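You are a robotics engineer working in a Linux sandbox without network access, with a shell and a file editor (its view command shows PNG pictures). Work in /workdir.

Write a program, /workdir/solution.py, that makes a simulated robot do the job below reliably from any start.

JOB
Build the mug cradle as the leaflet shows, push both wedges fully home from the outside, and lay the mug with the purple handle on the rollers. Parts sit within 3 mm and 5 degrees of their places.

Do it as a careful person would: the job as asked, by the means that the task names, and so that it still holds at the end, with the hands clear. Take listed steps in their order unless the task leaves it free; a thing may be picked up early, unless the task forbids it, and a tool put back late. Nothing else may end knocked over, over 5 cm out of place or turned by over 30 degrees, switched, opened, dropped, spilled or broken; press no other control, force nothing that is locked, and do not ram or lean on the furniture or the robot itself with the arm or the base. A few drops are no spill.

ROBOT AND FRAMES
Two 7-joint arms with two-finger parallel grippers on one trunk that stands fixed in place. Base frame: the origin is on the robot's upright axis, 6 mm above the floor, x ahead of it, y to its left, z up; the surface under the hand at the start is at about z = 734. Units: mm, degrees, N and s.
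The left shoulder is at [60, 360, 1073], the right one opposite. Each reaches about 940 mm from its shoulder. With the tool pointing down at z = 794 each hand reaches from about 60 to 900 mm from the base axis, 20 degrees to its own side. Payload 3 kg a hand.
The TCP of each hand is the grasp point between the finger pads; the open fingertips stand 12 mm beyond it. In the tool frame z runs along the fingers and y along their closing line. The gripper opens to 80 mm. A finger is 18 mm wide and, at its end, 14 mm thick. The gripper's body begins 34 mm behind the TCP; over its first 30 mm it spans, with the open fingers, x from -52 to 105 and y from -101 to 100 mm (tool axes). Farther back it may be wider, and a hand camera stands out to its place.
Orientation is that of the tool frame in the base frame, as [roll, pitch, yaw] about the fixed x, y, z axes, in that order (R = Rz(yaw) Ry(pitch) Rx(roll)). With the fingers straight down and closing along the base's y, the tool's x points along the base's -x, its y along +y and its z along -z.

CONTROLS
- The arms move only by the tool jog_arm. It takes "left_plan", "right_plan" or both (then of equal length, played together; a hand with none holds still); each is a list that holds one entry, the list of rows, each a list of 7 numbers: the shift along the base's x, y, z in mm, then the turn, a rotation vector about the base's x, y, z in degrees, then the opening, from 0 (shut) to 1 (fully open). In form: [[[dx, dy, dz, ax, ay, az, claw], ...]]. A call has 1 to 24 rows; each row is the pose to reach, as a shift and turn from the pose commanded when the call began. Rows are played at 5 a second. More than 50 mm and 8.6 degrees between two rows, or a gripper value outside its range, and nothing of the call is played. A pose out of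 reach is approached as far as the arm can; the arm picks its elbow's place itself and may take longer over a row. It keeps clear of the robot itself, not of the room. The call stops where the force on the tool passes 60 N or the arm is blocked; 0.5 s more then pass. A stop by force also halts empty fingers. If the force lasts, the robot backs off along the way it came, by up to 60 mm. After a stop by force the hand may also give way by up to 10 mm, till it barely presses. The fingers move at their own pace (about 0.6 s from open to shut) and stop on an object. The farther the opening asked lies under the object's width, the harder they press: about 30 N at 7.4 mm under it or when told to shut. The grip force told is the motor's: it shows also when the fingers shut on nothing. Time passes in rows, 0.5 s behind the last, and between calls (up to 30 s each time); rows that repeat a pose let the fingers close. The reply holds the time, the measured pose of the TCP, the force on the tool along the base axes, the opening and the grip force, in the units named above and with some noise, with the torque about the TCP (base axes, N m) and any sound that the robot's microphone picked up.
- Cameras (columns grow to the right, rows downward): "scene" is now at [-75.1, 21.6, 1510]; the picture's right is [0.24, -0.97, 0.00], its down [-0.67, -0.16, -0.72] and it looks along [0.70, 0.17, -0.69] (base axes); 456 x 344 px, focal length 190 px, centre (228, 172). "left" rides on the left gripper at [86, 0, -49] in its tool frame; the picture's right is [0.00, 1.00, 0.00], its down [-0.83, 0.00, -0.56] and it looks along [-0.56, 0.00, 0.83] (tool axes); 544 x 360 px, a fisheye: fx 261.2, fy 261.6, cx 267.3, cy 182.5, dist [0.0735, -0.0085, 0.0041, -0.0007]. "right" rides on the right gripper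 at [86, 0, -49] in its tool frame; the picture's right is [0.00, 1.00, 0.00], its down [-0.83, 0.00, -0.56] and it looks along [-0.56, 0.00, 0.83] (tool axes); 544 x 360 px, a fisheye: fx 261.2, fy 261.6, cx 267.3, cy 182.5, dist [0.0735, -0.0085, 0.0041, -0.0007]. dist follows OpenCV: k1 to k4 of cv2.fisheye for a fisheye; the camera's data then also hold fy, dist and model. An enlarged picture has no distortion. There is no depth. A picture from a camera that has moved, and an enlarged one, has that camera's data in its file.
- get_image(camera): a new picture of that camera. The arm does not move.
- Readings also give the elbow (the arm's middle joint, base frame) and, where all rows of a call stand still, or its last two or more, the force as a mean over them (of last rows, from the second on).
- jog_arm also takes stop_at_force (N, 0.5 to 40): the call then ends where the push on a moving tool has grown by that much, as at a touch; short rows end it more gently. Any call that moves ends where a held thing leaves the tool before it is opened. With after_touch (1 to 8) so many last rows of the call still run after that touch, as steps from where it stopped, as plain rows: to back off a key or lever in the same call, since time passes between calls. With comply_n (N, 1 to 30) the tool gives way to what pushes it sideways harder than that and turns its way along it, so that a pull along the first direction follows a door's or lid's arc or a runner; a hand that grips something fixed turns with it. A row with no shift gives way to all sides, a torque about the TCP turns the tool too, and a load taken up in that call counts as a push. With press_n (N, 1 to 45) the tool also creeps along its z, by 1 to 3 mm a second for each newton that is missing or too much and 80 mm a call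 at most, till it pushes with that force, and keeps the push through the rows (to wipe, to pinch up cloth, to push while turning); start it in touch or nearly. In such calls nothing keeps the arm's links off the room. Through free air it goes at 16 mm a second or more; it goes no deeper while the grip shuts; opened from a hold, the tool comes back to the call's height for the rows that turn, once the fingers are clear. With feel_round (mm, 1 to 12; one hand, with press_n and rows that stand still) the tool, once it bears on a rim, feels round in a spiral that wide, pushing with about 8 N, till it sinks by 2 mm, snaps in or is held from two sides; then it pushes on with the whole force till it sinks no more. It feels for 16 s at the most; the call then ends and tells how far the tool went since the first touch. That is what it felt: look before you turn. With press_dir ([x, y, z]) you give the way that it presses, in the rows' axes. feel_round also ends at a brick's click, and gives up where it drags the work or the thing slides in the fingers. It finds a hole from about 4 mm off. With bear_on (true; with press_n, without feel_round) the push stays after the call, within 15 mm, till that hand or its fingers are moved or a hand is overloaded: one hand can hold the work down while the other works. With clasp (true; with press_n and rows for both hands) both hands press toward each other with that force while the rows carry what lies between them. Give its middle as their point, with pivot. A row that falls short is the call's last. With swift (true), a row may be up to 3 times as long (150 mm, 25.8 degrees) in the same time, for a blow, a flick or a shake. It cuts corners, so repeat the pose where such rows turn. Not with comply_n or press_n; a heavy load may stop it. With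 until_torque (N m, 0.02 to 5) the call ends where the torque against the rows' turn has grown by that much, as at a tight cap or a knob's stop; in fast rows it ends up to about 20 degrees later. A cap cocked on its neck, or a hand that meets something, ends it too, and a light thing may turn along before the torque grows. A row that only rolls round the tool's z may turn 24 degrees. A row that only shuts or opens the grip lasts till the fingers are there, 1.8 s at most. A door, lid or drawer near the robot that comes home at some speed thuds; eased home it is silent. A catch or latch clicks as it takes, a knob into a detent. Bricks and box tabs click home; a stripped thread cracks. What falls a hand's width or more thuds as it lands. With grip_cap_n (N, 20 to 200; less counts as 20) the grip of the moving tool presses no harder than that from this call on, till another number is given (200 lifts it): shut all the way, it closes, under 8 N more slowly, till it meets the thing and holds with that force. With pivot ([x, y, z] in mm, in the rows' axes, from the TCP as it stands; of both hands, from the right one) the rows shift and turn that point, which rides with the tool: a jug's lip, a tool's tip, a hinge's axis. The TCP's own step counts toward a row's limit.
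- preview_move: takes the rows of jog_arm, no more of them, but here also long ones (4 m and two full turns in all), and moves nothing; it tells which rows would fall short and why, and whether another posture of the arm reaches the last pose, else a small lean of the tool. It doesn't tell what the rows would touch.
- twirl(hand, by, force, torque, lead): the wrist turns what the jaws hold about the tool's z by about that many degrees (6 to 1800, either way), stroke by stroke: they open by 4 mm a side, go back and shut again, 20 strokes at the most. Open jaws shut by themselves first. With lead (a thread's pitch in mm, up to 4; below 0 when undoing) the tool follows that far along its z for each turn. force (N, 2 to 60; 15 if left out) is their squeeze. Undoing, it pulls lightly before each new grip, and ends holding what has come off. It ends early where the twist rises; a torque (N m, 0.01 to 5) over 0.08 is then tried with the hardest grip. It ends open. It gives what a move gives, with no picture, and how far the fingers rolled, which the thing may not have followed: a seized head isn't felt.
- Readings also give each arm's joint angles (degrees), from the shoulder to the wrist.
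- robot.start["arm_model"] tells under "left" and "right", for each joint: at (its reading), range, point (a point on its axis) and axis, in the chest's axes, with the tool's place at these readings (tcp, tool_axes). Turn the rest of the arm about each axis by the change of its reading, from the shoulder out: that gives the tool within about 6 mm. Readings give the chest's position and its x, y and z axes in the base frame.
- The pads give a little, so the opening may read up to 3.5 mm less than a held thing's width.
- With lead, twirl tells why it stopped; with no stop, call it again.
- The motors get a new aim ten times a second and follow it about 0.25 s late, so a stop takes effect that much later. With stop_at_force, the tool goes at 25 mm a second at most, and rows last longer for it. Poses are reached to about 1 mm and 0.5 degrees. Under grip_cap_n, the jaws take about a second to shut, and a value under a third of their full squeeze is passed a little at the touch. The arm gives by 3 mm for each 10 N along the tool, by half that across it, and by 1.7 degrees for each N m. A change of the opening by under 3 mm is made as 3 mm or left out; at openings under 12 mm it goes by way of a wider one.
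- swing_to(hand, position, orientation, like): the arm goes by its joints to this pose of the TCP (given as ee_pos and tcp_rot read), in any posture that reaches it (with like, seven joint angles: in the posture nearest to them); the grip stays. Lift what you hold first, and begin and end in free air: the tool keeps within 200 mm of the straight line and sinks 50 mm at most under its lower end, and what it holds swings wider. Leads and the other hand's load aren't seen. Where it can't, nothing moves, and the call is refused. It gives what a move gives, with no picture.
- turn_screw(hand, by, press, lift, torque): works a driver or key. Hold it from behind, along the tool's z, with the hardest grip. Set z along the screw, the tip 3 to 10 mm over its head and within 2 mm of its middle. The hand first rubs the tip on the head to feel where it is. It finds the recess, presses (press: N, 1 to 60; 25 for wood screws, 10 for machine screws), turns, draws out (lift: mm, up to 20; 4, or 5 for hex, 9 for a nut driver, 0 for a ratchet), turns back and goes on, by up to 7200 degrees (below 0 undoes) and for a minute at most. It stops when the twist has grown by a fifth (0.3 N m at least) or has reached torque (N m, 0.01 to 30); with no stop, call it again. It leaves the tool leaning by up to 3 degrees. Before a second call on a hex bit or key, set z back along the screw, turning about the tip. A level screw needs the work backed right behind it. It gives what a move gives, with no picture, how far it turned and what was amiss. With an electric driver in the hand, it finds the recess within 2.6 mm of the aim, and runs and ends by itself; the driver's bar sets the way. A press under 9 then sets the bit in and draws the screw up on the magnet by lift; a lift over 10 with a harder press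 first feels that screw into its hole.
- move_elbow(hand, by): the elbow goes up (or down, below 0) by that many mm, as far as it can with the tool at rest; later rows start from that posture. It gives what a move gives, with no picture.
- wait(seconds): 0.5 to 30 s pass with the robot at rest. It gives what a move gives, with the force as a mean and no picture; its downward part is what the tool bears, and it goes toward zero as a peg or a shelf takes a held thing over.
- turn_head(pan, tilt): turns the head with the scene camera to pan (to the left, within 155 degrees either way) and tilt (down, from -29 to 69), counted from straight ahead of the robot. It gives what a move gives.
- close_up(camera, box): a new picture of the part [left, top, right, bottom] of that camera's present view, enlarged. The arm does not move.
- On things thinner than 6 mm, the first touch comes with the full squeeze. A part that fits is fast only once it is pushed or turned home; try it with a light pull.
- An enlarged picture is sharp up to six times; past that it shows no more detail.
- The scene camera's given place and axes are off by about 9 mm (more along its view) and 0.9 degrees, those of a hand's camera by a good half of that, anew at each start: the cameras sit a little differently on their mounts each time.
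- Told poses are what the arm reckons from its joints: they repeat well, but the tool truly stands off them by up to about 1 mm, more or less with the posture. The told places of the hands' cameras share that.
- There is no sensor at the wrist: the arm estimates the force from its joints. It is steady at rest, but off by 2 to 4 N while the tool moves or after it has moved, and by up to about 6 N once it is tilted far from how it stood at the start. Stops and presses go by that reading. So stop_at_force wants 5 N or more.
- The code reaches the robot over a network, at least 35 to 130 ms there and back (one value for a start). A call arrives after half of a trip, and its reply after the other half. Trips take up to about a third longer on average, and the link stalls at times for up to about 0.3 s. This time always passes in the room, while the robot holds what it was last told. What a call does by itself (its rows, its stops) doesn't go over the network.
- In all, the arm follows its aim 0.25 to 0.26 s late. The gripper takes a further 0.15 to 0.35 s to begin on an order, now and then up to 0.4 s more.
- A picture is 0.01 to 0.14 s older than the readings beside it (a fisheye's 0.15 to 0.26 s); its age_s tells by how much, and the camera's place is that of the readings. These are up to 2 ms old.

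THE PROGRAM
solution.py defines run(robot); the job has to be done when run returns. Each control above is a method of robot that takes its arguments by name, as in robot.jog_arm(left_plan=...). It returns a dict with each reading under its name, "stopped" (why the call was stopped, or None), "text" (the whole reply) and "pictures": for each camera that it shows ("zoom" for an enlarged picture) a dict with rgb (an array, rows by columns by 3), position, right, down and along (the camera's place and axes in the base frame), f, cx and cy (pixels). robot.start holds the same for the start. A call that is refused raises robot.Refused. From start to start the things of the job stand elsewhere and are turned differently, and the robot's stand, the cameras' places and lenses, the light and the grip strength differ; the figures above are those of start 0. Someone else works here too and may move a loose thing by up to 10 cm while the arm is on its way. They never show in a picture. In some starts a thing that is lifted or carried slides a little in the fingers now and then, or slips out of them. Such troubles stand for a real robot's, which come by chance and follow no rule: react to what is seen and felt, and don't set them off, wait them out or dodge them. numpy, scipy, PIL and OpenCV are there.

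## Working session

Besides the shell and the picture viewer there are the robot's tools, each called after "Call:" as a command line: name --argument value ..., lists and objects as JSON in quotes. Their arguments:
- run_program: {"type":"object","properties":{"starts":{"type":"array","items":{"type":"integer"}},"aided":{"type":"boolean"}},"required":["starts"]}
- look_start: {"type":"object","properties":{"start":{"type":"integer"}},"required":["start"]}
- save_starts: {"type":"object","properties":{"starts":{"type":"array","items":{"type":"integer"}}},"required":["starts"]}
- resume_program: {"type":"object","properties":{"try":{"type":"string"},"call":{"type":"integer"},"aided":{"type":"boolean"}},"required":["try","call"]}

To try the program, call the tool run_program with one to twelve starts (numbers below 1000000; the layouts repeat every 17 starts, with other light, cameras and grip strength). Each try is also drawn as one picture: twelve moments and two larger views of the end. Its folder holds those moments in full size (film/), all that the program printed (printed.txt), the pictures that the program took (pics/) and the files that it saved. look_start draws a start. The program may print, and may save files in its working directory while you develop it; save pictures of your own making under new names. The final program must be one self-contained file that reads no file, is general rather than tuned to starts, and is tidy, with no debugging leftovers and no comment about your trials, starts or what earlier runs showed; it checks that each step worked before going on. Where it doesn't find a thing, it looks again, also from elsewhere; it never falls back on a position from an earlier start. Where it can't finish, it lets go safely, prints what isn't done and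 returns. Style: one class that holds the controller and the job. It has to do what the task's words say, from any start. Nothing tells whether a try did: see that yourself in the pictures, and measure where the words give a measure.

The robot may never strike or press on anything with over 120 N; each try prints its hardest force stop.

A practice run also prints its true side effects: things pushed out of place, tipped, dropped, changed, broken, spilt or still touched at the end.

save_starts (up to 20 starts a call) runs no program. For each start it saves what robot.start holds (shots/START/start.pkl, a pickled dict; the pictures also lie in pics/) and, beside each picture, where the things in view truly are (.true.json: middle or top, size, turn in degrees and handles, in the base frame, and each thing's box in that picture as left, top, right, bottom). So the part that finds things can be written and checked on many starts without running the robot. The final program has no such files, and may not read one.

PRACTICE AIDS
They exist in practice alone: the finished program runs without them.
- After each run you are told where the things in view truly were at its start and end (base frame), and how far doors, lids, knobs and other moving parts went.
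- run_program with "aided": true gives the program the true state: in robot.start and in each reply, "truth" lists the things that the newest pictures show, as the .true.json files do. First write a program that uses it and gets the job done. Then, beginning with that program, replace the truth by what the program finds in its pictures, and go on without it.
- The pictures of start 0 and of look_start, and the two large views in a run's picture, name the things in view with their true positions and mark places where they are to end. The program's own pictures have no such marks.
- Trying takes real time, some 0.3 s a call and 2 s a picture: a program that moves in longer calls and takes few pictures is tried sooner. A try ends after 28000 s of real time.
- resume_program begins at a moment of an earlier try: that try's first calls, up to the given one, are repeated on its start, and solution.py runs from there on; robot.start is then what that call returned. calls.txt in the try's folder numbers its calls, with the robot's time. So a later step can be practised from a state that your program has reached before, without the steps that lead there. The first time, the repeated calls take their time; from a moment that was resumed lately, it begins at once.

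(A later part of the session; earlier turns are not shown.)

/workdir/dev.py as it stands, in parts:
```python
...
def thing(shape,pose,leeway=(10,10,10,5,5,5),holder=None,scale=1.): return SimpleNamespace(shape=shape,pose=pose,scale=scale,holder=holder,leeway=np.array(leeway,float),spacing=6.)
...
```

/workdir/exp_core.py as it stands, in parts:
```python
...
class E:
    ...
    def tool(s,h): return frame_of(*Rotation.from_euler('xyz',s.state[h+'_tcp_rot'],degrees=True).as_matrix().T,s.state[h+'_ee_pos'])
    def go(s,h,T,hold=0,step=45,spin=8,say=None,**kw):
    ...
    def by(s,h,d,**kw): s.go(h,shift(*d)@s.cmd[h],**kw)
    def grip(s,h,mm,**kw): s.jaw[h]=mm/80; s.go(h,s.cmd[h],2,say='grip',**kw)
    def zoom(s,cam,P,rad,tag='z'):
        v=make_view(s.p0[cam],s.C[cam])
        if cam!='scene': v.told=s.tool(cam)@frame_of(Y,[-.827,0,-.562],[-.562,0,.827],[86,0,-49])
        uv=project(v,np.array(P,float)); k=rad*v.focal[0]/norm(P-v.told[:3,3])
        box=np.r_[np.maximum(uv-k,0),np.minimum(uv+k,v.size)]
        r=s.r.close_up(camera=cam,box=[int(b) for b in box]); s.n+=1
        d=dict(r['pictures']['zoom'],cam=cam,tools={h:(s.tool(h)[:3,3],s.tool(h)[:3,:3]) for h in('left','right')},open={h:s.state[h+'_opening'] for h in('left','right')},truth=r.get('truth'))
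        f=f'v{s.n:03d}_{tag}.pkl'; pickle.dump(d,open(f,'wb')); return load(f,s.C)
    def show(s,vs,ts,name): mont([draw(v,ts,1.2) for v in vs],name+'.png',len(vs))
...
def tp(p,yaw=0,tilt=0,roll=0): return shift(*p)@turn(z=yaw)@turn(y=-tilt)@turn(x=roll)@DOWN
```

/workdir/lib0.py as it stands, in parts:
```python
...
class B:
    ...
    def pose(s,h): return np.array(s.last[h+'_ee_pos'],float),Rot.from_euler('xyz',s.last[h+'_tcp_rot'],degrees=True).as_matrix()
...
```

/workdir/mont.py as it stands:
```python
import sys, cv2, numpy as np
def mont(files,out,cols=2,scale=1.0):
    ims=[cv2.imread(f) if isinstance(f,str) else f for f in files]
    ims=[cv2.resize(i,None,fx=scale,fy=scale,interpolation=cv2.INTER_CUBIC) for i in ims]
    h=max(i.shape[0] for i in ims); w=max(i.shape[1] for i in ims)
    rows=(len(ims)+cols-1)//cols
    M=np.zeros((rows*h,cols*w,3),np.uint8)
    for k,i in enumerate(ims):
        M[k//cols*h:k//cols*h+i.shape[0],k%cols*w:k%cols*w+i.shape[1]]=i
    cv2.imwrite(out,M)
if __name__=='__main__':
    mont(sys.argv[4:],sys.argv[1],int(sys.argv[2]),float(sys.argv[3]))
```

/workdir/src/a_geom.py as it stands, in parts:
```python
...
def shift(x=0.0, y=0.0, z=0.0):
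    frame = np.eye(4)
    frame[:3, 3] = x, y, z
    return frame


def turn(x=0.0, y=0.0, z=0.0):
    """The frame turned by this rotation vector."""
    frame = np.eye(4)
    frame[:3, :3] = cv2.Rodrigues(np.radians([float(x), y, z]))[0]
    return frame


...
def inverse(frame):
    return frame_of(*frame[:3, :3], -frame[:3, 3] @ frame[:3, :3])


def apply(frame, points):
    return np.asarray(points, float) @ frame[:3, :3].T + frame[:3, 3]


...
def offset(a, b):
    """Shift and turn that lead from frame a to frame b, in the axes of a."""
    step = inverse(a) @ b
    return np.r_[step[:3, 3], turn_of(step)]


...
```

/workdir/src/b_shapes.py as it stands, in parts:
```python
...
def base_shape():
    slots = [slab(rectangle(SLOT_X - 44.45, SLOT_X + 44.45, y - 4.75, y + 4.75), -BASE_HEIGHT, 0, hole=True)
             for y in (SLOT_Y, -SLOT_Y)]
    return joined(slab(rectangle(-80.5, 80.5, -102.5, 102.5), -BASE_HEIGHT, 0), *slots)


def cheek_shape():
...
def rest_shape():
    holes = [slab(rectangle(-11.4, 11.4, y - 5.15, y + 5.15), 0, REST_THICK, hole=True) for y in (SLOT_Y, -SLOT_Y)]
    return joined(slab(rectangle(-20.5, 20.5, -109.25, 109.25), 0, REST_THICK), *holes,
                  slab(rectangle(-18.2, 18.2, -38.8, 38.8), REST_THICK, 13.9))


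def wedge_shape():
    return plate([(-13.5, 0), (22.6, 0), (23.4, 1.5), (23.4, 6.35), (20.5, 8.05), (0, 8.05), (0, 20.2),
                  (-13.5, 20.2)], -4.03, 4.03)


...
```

View /workdir/pics/m.png

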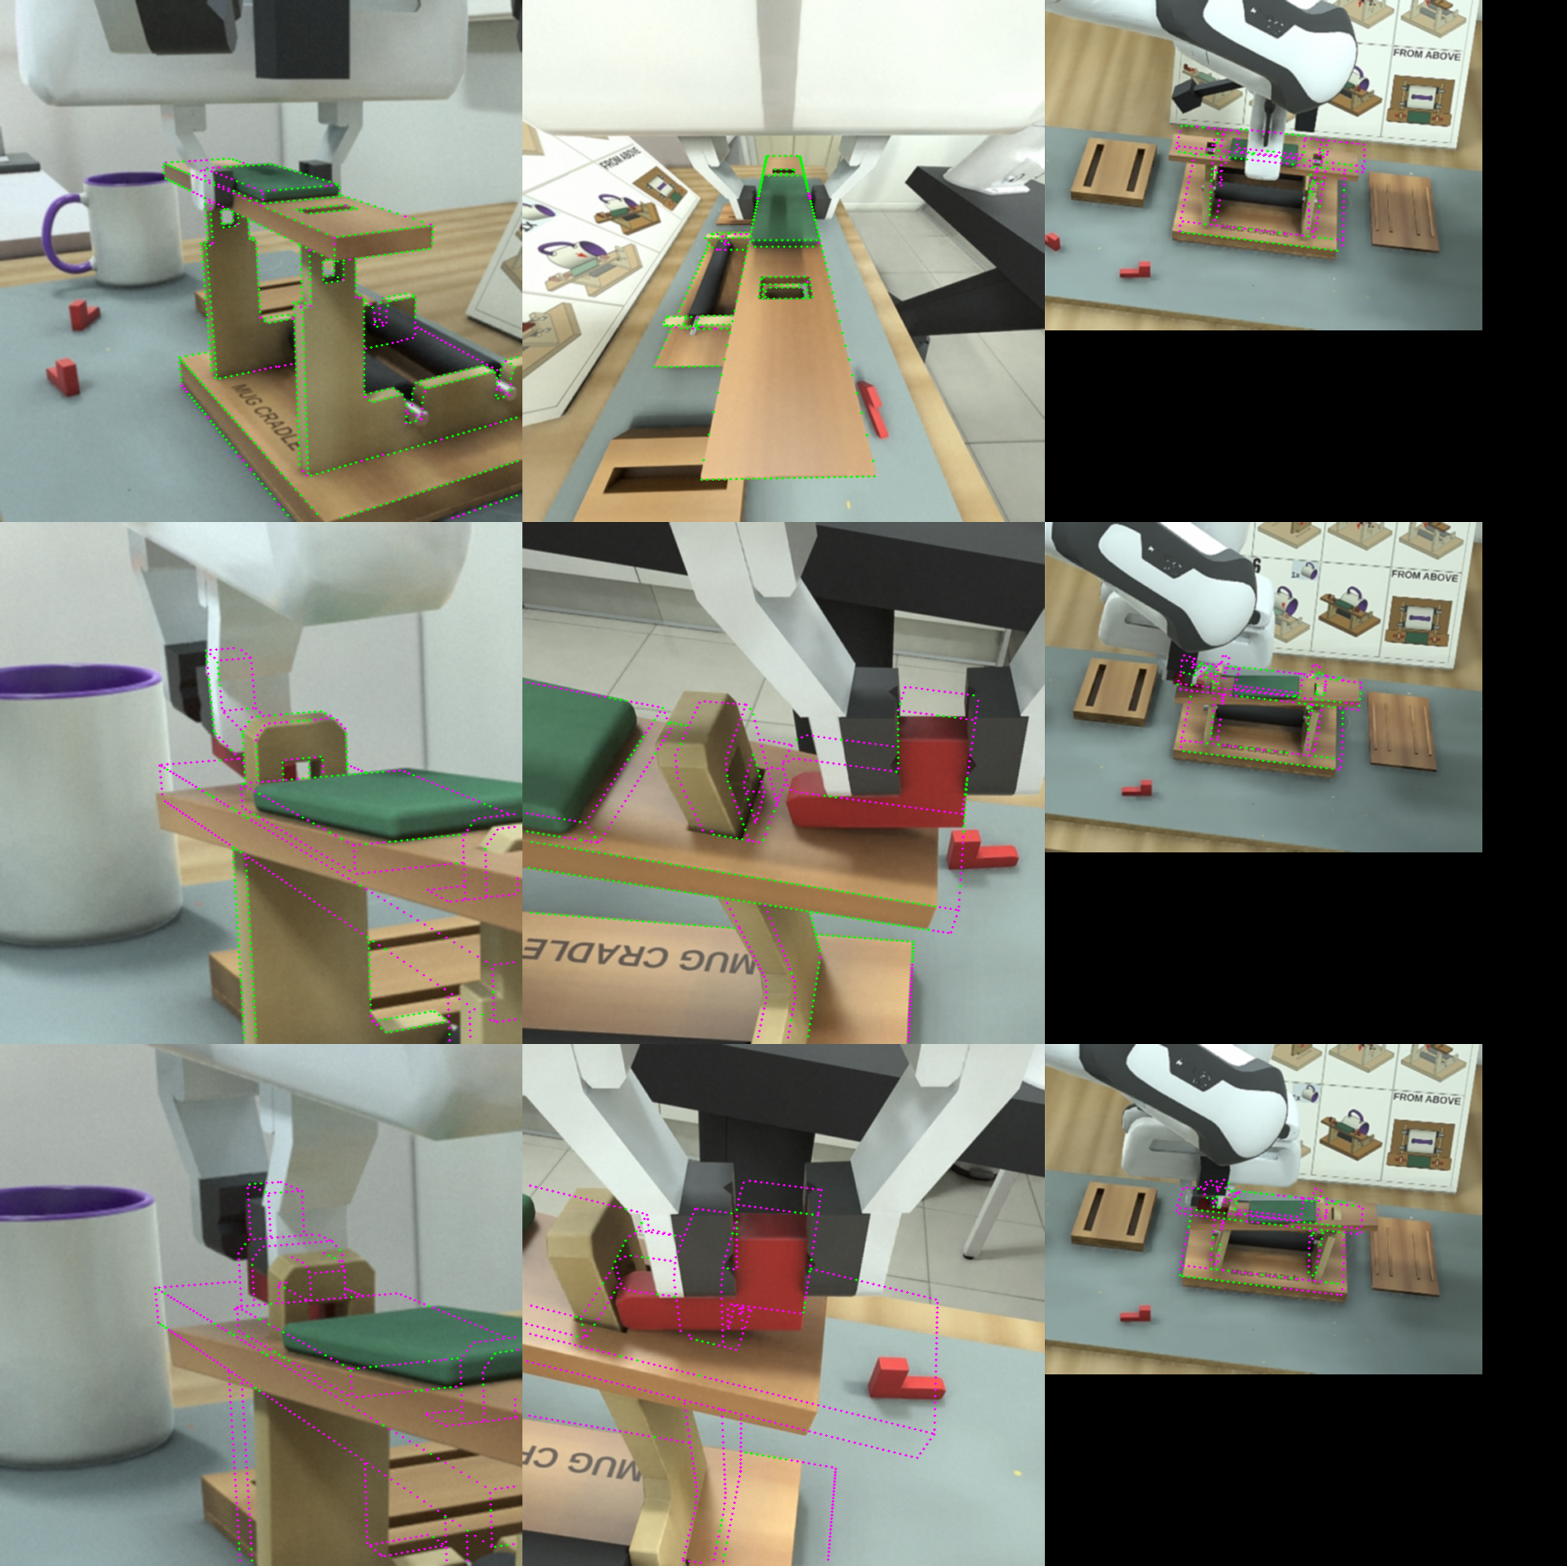

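```bash
cd /workdir; sed -n '1,3p;14,26p' runs/009_start0/calls.txt | tr '\n' ';'; wc -l runs/009_start0/calls.txt; sed -n '86,100p' runs/009_start0/calls.txt | tr '\n' ';'; cat > solution.py <<'E'
import sys; sys.path.insert(0,'/workdir')
from exp_core import *
def run(robot):
    e=E(robot); L,R='left','right'
    base=thing(base_shape(),shift(753,75.01,765.66)@turn(z=3.89),(3,3,1,.05,.05,1))
    chs=[thing(cheek_shape(),base.pose@shift(SLOT_X,s*SLOT_Y,0),(3,3,1,1,1,1)) for s in(1,-1)]
    rest=thing(rest_shape(),base.pose@shift(SLOT_X+POST_X,0,LEDGE),(3,3,1,1,1,1))
    e.go(R,base.pose@tp([-260,-110,150],35,35))
    for c,yaw,side in(([627.5,324,746.3],61.4,1),):
        w=thing(wedge_shape(),shift(*c)@turn(z=yaw)@shift(-5),(3,3,3,5,5,5)); G=tp([-11,0,17],0,0)
        e.jaw[L]=.4; e.go(L,shift(z=170)@w.pose@G); e.go(L,shift(z=50)@w.pose@G)
        vs=[e.zoom(L,w.pose[:3,3],45)]; w.leeway[2]=.3; fit(vs,[w]); print(w.pose[:3,3],w.support);  w.leeway[2]=3
        e.go(L,w.pose@G,say='at'); e.grip(L,0); e.by(L,[0,0,150],say='lift'); w.pose=inverse(G); w.holder=L
        ch=chs[0]; wg=lambda: ch.pose@shift(POST_X,side*CHEEK_HALF,89.5)@turn(z=-90*side)
        e.go(L,wg()@shift(-30,0,40)@G)
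        for k in range(2):
            e.go(L,wg()@shift(-28,0,2-2*k)@inverse(w.pose),say='hover',hold=1,step=10)
            vs=[e.zoom(R,apply(wg(),[-10,0,0]),60),e.zoom(L,apply(wg(),[-10,0,0]),50)]
            fit(vs[:2],[rest,ch,w],[base]+chs); print('inhand',offset(inverse(G),w.pose),'rel',offset(wg(),e.tool(L)@w.pose),w.support,rest.support,offset(ch.pose,rest.pose))
        e.show(vs,[base,rest,w]+chs,'s2'); g=wg()
        for d in(-24,-20,-15,-10,-6,-3,-1,0,1,2,3): e.go(L,g@shift(d)@inverse(w.pose),say='in %d'%d,stop_at_force=8)
        vs=[e.zoom(R,apply(wg(),[-10,0,0]),60),e.zoom(L,apply(wg(),[-10,0,0]),50)]
        e.show(vs,[base,rest,w]+chs,'s3')
        e.grip(L,25); e.by(L,[0,0,60],say='up')
E
```

```text
1 3.1 s jog_arm;2 4.9 s jog_arm;3 5.8 s jog_arm;14 14.4 s jog_arm;15 15.1 s jog_arm;16 15.9 s jog_arm;17 16.7 s jog_arm;18 17.8 s jog_arm;19 18.5 s jog_arm;20 19.9 s jog_arm;21 20.9 s jog_arm;22 21.6 s jog_arm;23 23.6 s jog_arm;24 24.5 s jog_arm;25 25.3 s jog_arm;26 26.9 s jog_arm;123 runs/009_start0/calls.txt
86 94.0 s jog_arm;87 94.8 s jog_arm;88 95.6 s jog_arm;89 96.6 s jog_arm;90 97.7 s jog_arm;91 99.2 s jog_arm;92 100.2 s jog_arm;93 102.3 s jog_arm;94 103.5 s jog_arm;95 103.6 s close_up;96 104.5 s jog_arm;97 106.1 s jog_arm;98 107.6 s jog_arm;99 112.0 s jog_arm;100 113.5 s jog_arm;
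```

Call:
resume_program --try "009_start0" --call 92 --aided true

```text
start 0: the program ran to its end; ended at 131 s after 29 calls; force stops 0; side effects: none; picture: runs/010_start0/film.png
truly, at the start (base frame, mm): cradle cheek middle [757.0, 303.0, 810.0], turned -86.0 degrees; rubber roller middle [788.0, -86.0, 762.0], turned 4.0 degrees; locking wedge middle [627.0, 324.0, 756.0], turned -119.0 degrees; cradle cheek middle [761.0, 245.0, 810.0], turned -86.0 degrees; rubber roller middle [792.0, -138.0, 762.0], turned 4.0 degrees; locking wedge middle [598.0, 203.0, 756.0], turned -76.0 degrees; hand rest middle [621.0, 66.0, 753.0], turned -84.0 degrees; blank mug with a purple handle middle [668.0, 436.0, 793.0], turned 4.0 degrees; slotted block middle [773.0, 275.0, 754.0], turned -86.0 degrees; roller rest middle [790.0, -112.0, 750.0], turned -86.0 degrees; cradle base middle [756.0, 75.0, 756.0], turned -86.0 degrees; cradle parts board middle [720.0, 72.0, 740.0], turned -86.0 degrees
truly, at the end (base frame, mm): cradle cheek middle [747.0, 136.0, 812.0], turned -86.0 degrees; rubber roller middle [792.0, 78.0, 783.0], turned 94.0 degrees; locking wedge middle [693.0, 133.0, 865.0], turned 93.0 degrees; cradle cheek middle [755.0, 13.0, 812.0], turned -86.0 degrees; rubber roller middle [738.0, 74.0, 783.0], turned 94.0 degrees; locking wedge middle [598.0, 203.0, 756.0], turned -76.0 degrees; hand rest middle [696.0, 71.0, 853.0], turned -86.0 degrees; blank mug with a purple handle middle [668.0, 436.0, 793.0], turned 4.0 degrees; cradle base middle [753.0, 75.0, 756.0], turned -86.0 degrees; cradle parts board middle [720.0, 72.0, 740.0], turned -86.0 degrees; slotted block middle [773.0, 275.0, 754.0], turned -86.0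 degrees; roller rest middle [791.0, -113.0, 750.0], turned -86.0 degrees; mug cradle leaflet middle [1032.0, 29.0, 867.0], turned -85.0 degrees
[625.   319.36 746.81] 1.0
at left p [619.5 309.9 764. ] err [-0.13  0.33  0.29] [ 0.25 -0.07 -0.07] F [0.7, -1.0, 1.9] open 32.3 0.0
grip left p [619.6 309.8 764.1] err [-0.03  0.23  0.39] [ 0.25 -0.07 -0.07] F [0.7, -1.0, 1.9] open 7.6 30.6
lift left p [618.9 309.9 913.5] err [-0.73  0.33 -0.21] [ 0.29  0.02 -0.07] F [1.0, 0.2, -0.5] open 7.6 30.2
hover left p [688.5 177.1 874.6] err [-0.29  0.26  0.44] [-0.29 -0.22 -0.09] F [0.1, -0.5, 0.4] open 7.6 29.8
inhand [-0.44  0.08 -0.59  0.81  0.71  0.31] rel [-28.62  -0.65   1.23   1.04   0.53   0.17] 0.8785714285714286 0.8132118451025057 [-69.72 -62.7   79.95  -0.02  -0.46  -0.37]
hover left p [689.9 176.7 873.5] err [ 0.37 -0.01  0.23] [-0.06 -0.14 -0.44] F [-0.5, -0.9, 0.3] open 7.6 29.9
inhand [-0.58 -0.08 -0.05  0.87  1.13  0.79] rel [-28.04   0.31   0.61   0.2    0.31   0.07] 0.8478260869565217 0.908883826879271 [-69.68 -62.67  79.98  -0.05  -0.51  -0.33]
in -24 left p [689.7 173.  873.6] err [-0.23  0.25  0.77] [-0.27 -0.31 -0.33] F [-1.6, -0.6, 0.9] open 7.6 30.2
in -20 left p [690.5 169.  873.3] err [0.29 0.24 0.46] [-0.17 -0.31 -0.43] F [-1.0, 0.1, 0.1] open 7.6 30.6
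in -15 left p [690.4 164.2 873.2] err [-0.15  0.43  0.35] [-0.17 -0.31 -0.33] F [-1.6, -0.1, 1.0] open 7.6 29.9
in -10 left p [690.9 158.5 873.1] err [ 0.01 -0.28  0.25] [-0.17 -0.31 -0.33] F [-0.8, -0.2, 0.6] open 7.6 29.8
in -6 left p [690.9 154.7 872.8] err [-0.26 -0.09 -0.06] [-0.17 -0.31 -0.33] F [0.1, -1.0, 0.5] open 7.6 30.3
in -3 left p [691.4 152.3 873.1] err [0.03 0.51 0.24] [-0.17 -0.31 -0.43] F [0.2, -0.2, 1.4] open 7.6 29.7
in -1 left p [691.1 149.9 873.3] err [-0.4   0.1   0.43] [-0.17 -0.31 -0.43] F [-0.2, -0.4, 1.3] open 7.6 30.0
in 0 left p [691.5 148.7 873.2] err [-0.07 -0.1   0.33] [-0.17 -0.31 -0.43] F [-0.1, -0.6, 0.3] open 7.6 30.3
in 1 left p [691.9 147.8 873.2] err [ 0.26 -0.    0.33] [-0.17 -0.31 -0.43] F [-0.6, -0.4, 0.4] open 7.6 30.2
in 2 left p [691.7 146.9 873.1] err [-0.01  0.09  0.23] [-0.17 -0.31 -0.43] F [-0.4, -0.5, 0.0] open 7.6 29.9
in 3 left p [692.  145.7 873. ] err [ 0.22 -0.11  0.13] [-0.17 -0.31 -0.43] F [-0.6, -0.4, -0.1] open 7.6 30.0
grip left p [692.1 145.7 873. ] err [ 0.32 -0.11  0.13] [-0.17 -0.31 -0.43] F [0.0, -0.5, -0.1] open 24.8 0.0
up left p [691.7 146.3 932.9] err [-0.08  0.49  0.03] [-0.17 -0.31 -0.33] F [0.3, 0.7, -0.3] open 24.8 0.0
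```

```bash
cd /workdir; d=$(ls -d runs/* | tail -1); echo $d; head -9 $d/printed.txt | sed 's/  */ /g' | cut -c1-170; python3 mont.py pics/m.png 2 0.75 $d/s?.png
```

```text
runs/010_start0
[625. 319.36 746.81] 1.0
at left p [619.5 309.9 764. ] err [-0.13 0.33 0.29] [ 0.25 -0.07 -0.07] F [0.7, -1.0, 1.9] open 32.3 0.0
grip left p [619.6 309.8 764.1] err [-0.03 0.23 0.39] [ 0.25 -0.07 -0.07] F [0.7, -1.0, 1.9] open 7.6 30.6
lift left p [618.9 309.9 913.5] err [-0.73 0.33 -0.21] [ 0.29 0.02 -0.07] F [1.0, 0.2, -0.5] open 7.6 30.2
hover left p [688.5 177.1 874.6] err [-0.29 0.26 0.44] [-0.29 -0.22 -0.09] F [0.1, -0.5, 0.4] open 7.6 29.8
inhand [-0.44 0.08 -0.59 0.81 0.71 0.31] rel [-28.62 -0.65 1.23 1.04 0.53 0.17] 0.8785714285714286 0.8132118451025057 [-69.72 -62.7 79.95 -0.02 -0.46 -0.37]
hover left p [689.9 176.7 873.5] err [ 0.37 -0.01 0.23] [-0.06 -0.14 -0.44] F [-0.5, -0.9, 0.3] open 7.6 29.9
inhand [-0.58 -0.08 -0.05 0.87 1.13 0.79] rel [-28.04 0.31 0.61 0.2 0.31 0.07] 0.8478260869565217 0.908883826879271 [-69.68 -62.67 79.98 -0.05 -0.51 -0.33]
in -24 left p [689.7 173. 873.6] err [-0.23 0.25 0.77] [-0.27 -0.31 -0.33] F [-1.6, -0.6, 0.9] open 7.6 30.2
```

View /workdir/pics/m.png

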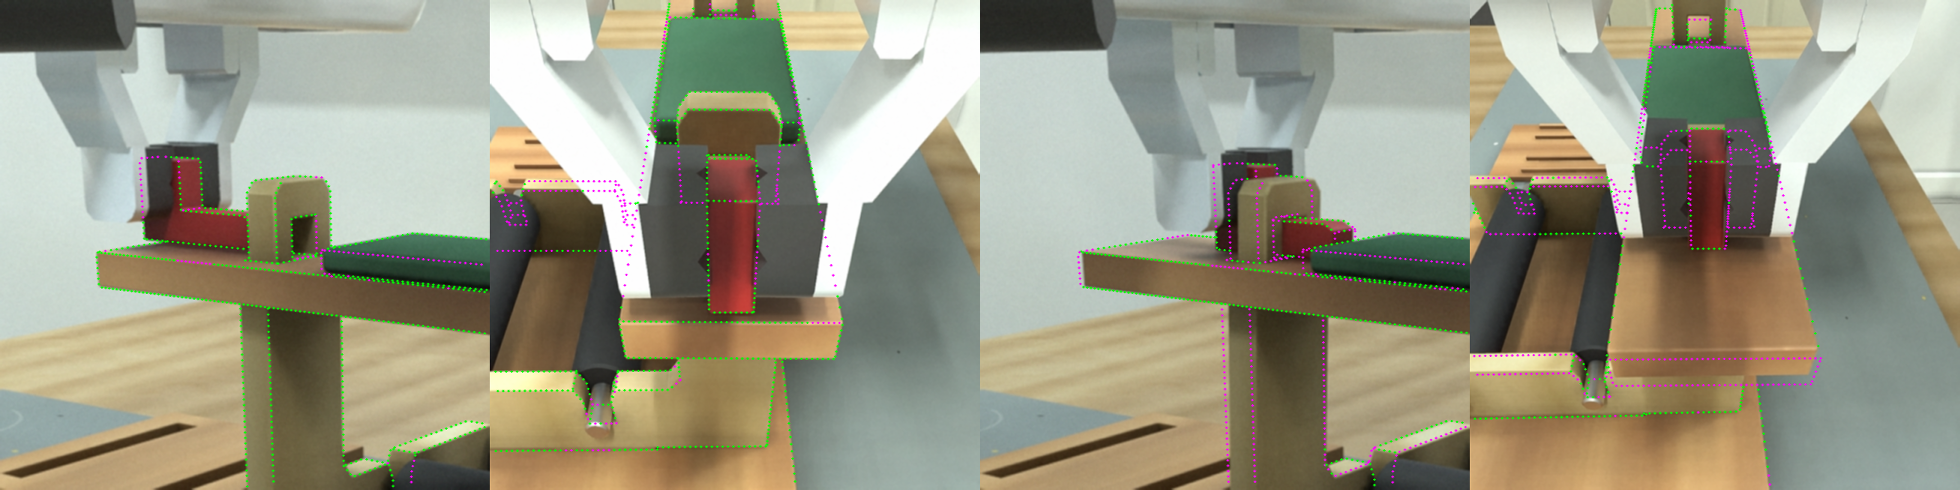

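```bash
cd /workdir && ls && cat src/a_geom.py src/b_shapes.py
```

```text
__pycache__
ba0.py
dev.py
dims.pkl
dims.py
dims2.py
exp_core.py
lib0.py
mont.py
pics
runs
shots
solution.py
src
start0
tr.py
tr2.py
from types import SimpleNamespace

import cv2
import numpy as np
from scipy.spatial.transform import Rotation

# ---------------------------------------------------------------- frames (mm, degrees)

X, Y, Z = np.eye(3)


def shift(x=0.0, y=0.0, z=0.0):
    frame = np.eye(4)
    frame[:3, 3] = x, y, z
    return frame


def turn(x=0.0, y=0.0, z=0.0):
    """The frame turned by this rotation vector."""
    frame = np.eye(4)
    frame[:3, :3] = cv2.Rodrigues(np.radians([float(x), y, z]))[0]
    return frame


def frame_of(x, y, z, origin=(0, 0, 0)):
    frame = np.eye(4)
    frame[:3] = np.column_stack([x, y, z, origin])
    return frame


def inverse(frame):
    return frame_of(*frame[:3, :3], -frame[:3, 3] @ frame[:3, :3])


def apply(frame, points):
    return np.asarray(points, float) @ frame[:3, :3].T + frame[:3, 3]


def turn_of(frame):
    return Rotation.from_matrix(frame[:3, :3]).as_rotvec(degrees=True)


def offset(a, b):
    """Shift and turn that lead from frame a to frame b, in the axes of a."""
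    step = inverse(a) @ b
    return np.r_[step[:3, 3], turn_of(step)]


def displaced(frame, step):
    return frame @ shift(*step[:3]) @ turn(*step[3:6])


def norm(v):
    return np.linalg.norm(v, axis=-1)


def unit(v):
    return v / (norm(v)[..., None] + 1e-12)


def heading(v):
    return np.degrees(np.arctan2(v[1], v[0]))


def angle(a, b):
    return np.degrees(np.arccos(np.clip(unit(a) @ unit(b), -1, 1)))


# ---------------------------------------------------------------- shapes

def loft(rings, hole=False):
    """Edges (with the normals of their two faces) and triangles of a skin over rings."""
    rings = np.array(rings, float)
    ends = [unit(np.cross(r, np.roll(r, -1, 0)).sum(0)) for r in (rings[0], rings[-1])]
    a, b = rings[:-1], rings[1:]
    a2, b2, rings2 = (np.roll(r, -1, 1) for r in (a, b, rings))
    sides = unit(np.cross(b2 - a, b - a2))
    caps = [np.broadcast_to(n, rings[:1].shape) for n in (-ends[0], ends[1])]
    hubs = [np.broadcast_to(r.mean(0), rings[:1].shape) for r in (rings[0], rings[-1])]
    triangles = np.concatenate([np.stack(t, 2).reshape(-1, 3, 3) for t in (
        (a, a2, b2), (a, b2, b), (hubs[0], rings2[:1], rings[:1]), (hubs[1], rings[-1:], rings2[-1:]))])
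    outward = np.sign(np.linalg.det(triangles).sum())
    sides = sides * outward * (-1 if hole else 1)
    strips = np.concatenate([caps[0] * outward, sides, caps[1] * outward])
    facing = np.concatenate([sides, sides, strips[:1], strips[-1:]]).reshape(-1, 3)
    spanned = np.cross(triangles[:, 1] - triangles[:, 0], triangles[:, 2] - triangles[:, 0])
    edges = np.concatenate([np.stack(e, 2).reshape(-1, 4, 3) for e in (
        (rings, rings2, strips[:-1], strips[1:]), (a, b, sides, np.roll(sides, 1, 1)))])
    count = np.sign((spanned * facing).sum(1)) * outward * (-1 if hole else 1)
    return SimpleNamespace(edges=edges, triangles=triangles, facing=facing, count=count)


def joined(*shapes):
    return SimpleNamespace(**{key: np.concatenate([vars(s)[key] for s in shapes]) for key in vars(shapes[0])})


def slab(outline, low, high, hole=False):
    """An outline in x and y, drawn out along z."""
    return loft([[(x, y, z) for x, y in outline] for z in (low, high)], hole)


def plate(outline, low, high, hole=False):
    """An outline in x and z, drawn out along y."""
    return loft([[(x, y, z) for x, z in outline] for y in (low, high)], hole)


def rectangle(x0, x1, y0, y1):
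    return [(x0, y0), (x1, y0), (x1, y1), (x0, y1)]


def circle(corners):
    angles = np.linspace(0, 2 * np.pi, corners, endpoint=False)
    return np.c_[np.cos(angles), np.sin(angles)]


def with_marks(shape, lines, facing):
    """The shape with drawn lines on it; each shows from the side that its `facing` points to."""
    lines, facing = np.array(lines, float), np.array(facing, float)
    across = 0.51 * unit(np.cross(lines[:, 1] - lines[:, 0], facing))
    marks = np.stack([lines[:, 0], lines[:, 1], unit(facing + across), unit(facing - across)], 1)
    return SimpleNamespace(**{**vars(shape), "edges": np.concatenate([shape.edges, marks])})


# The kit at its nominal size; the size of the kit at hand is measured as one common scale.
# Base: origin in the middle of its top, x toward the back.  Cheek: origin in the middle of its tab,
# level with its shoulders, the post toward -x.  Roller: along x.  Hand rest: origin under its middle,
# long side along y.  Wedge: origin under the front of its head, tip toward x.  Mug: handle toward x.
BASE_HEIGHT, SLOT_X, SLOT_Y = 19.2, 12.2, 62.6
CHEEK_HALF, TAB_HALF, TAB_DEPTH, POST_X, POST_TOP, LEDGE = 4.35, 43.9, 13.9, -69.35, 107.0, 79.55
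NOTCH_X, NOTCH_FLOOR, CHEEK_BACK = 27.35, 13.0, 28.8
ROLLER_RADIUS, ROLLER_HALF, AXLE_RADIUS, AXLE_HALF = 11.7, 55.2, 3.9, 74.0
REST_THICK = 8.7
MUG_RADIUS, MUG_HEIGHT = 40.1, 94.2
HANDLE_PATH = [(44, 17.4), (50, 16.1), (56, 15.5), (61.4, 16.5), (66.5, 19.3), (72, 24.8), (76, 32), (77.5, 40),
               (77.2, 48), (75.3, 57.5), (71.9, 66.2), (68.9, 71.2), (65.1, 75.2), (59, 78.9), (52, 80.1), (45, 78.8)]


def base_shape():
    slots = [slab(rectangle(SLOT_X - 44.45, SLOT_X + 44.45, y - 4.75, y + 4.75), -BASE_HEIGHT, 0, hole=True)
             for y in (SLOT_Y, -SLOT_Y)]
    return joined(slab(rectangle(-80.5, 80.5, -102.5, 102.5), -BASE_HEIGHT, 0), *slots)


def cheek_shape():
    def mirrored(middle, half):
        return [(middle + x, z) for x, z in half] + [(middle - x, z) for x, z in half[::-1]]
    notch = [(6.75, CHEEK_BACK), (4.55, 23.6), (4.55, NOTCH_FLOOR)]
    post = [(14.6, LEDGE), (10.7, LEDGE), (10.7, 104.2), (8.25, POST_TOP)]
    tab = [(-TAB_HALF, 0), (-TAB_HALF, 2 - TAB_DEPTH), (1.5 - TAB_HALF, -TAB_DEPTH)]
    profile = [(POST_X - 14.6, 0), *mirrored(0, tab), (54.5, 0), (54.5, CHEEK_BACK), *mirrored(NOTCH_X, notch),
               *mirrored(-NOTCH_X, notch), (POST_X + 18.5, CHEEK_BACK), (POST_X + 14.6, CHEEK_BACK + 4),
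               *mirrored(POST_X, post)]
    eyelet = plate(rectangle(POST_X - 4.8, POST_X + 4.8, 88.7, 98.5), -CHEEK_HALF, CHEEK_HALF, hole=True)
    return joined(plate(profile, -CHEEK_HALF, CHEEK_HALF), eyelet)


def roller_shape():
    return loft([np.c_[np.full(32, x), circle(32) * ROLLER_RADIUS] for x in (-ROLLER_HALF, ROLLER_HALF)])


def rest_shape():
    holes = [slab(rectangle(-11.4, 11.4, y - 5.15, y + 5.15), 0, REST_THICK, hole=True) for y in (SLOT_Y, -SLOT_Y)]
    return joined(slab(rectangle(-20.5, 20.5, -109.25, 109.25), 0, REST_THICK), *holes,
                  slab(rectangle(-18.2, 18.2, -38.8, 38.8), REST_THICK, 13.9))


def wedge_shape():
    return plate([(-13.5, 0), (22.6, 0), (23.4, 1.5), (23.4, 6.35), (20.5, 8.05), (0, 8.05), (0, 20.2),
                  (-13.5, 20.2)], -4.03, 4.03)


def mug_shape():
    r, h = MUG_RADIUS, MUG_HEIGHT
    profile = [(r - 5.5, 0), (r - 1.7, 1.7), (r, 5.5), (r, h - 2.2), (r - 0.65, h - 0.65), (r - 2, h),
               (r - 3.1, h - 0.65), (r - 3.75, h - 2.2), (r - 3.75, 14), (r - 5.5, 9.5), (r - 10, 8)]
    body = loft([np.c_[circle(36) * radius, np.full(36, z)] for radius, z in profile])
    path, section = np.array(HANDLE_PATH), circle(12) * [4.2, 6.5]
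    handle = loft([np.c_[x + section[:, 0] * dz, section[:, 1], z - section[:, 0] * dx]
                   for (x, z), (dx, dz) in zip(path, unit(np.gradient(path, axis=0)))])
    lip = np.c_[circle(36) * r, np.full(36, h - 3.0)]
    return with_marks(joined(body, handle), np.stack([lip, np.roll(lip, -1, 0)], 1),
                      unit(np.c_[circle(36), np.ones(36)]))


def pad_shape(side):
    """The outline of a finger's pad as its hand's camera sees it, from the pad's gripping face."""
    lines = np.array([[(8.75, 9.9, -5), (8.75, 9.98, 7.5)], [(8.75, 1.5, 9.5), (8.75, 9, 9.5)],
                      [(-8.75, 1.5, -5.93), (-8.75, 8, -6.09)], [(-7, 8.95, -6), (6, 8.85, -6)],
                      [(-8.75, 0.56, -5.5), (-8.75, 0.45, 0)]]) * [1, side, 1]
    pad = slab(rectangle(-7, 7, 2 * side, 7 * side), -4, 6)
    pad.edges = np.array([[*line, X, -X] for line in lines])
    return pad
```

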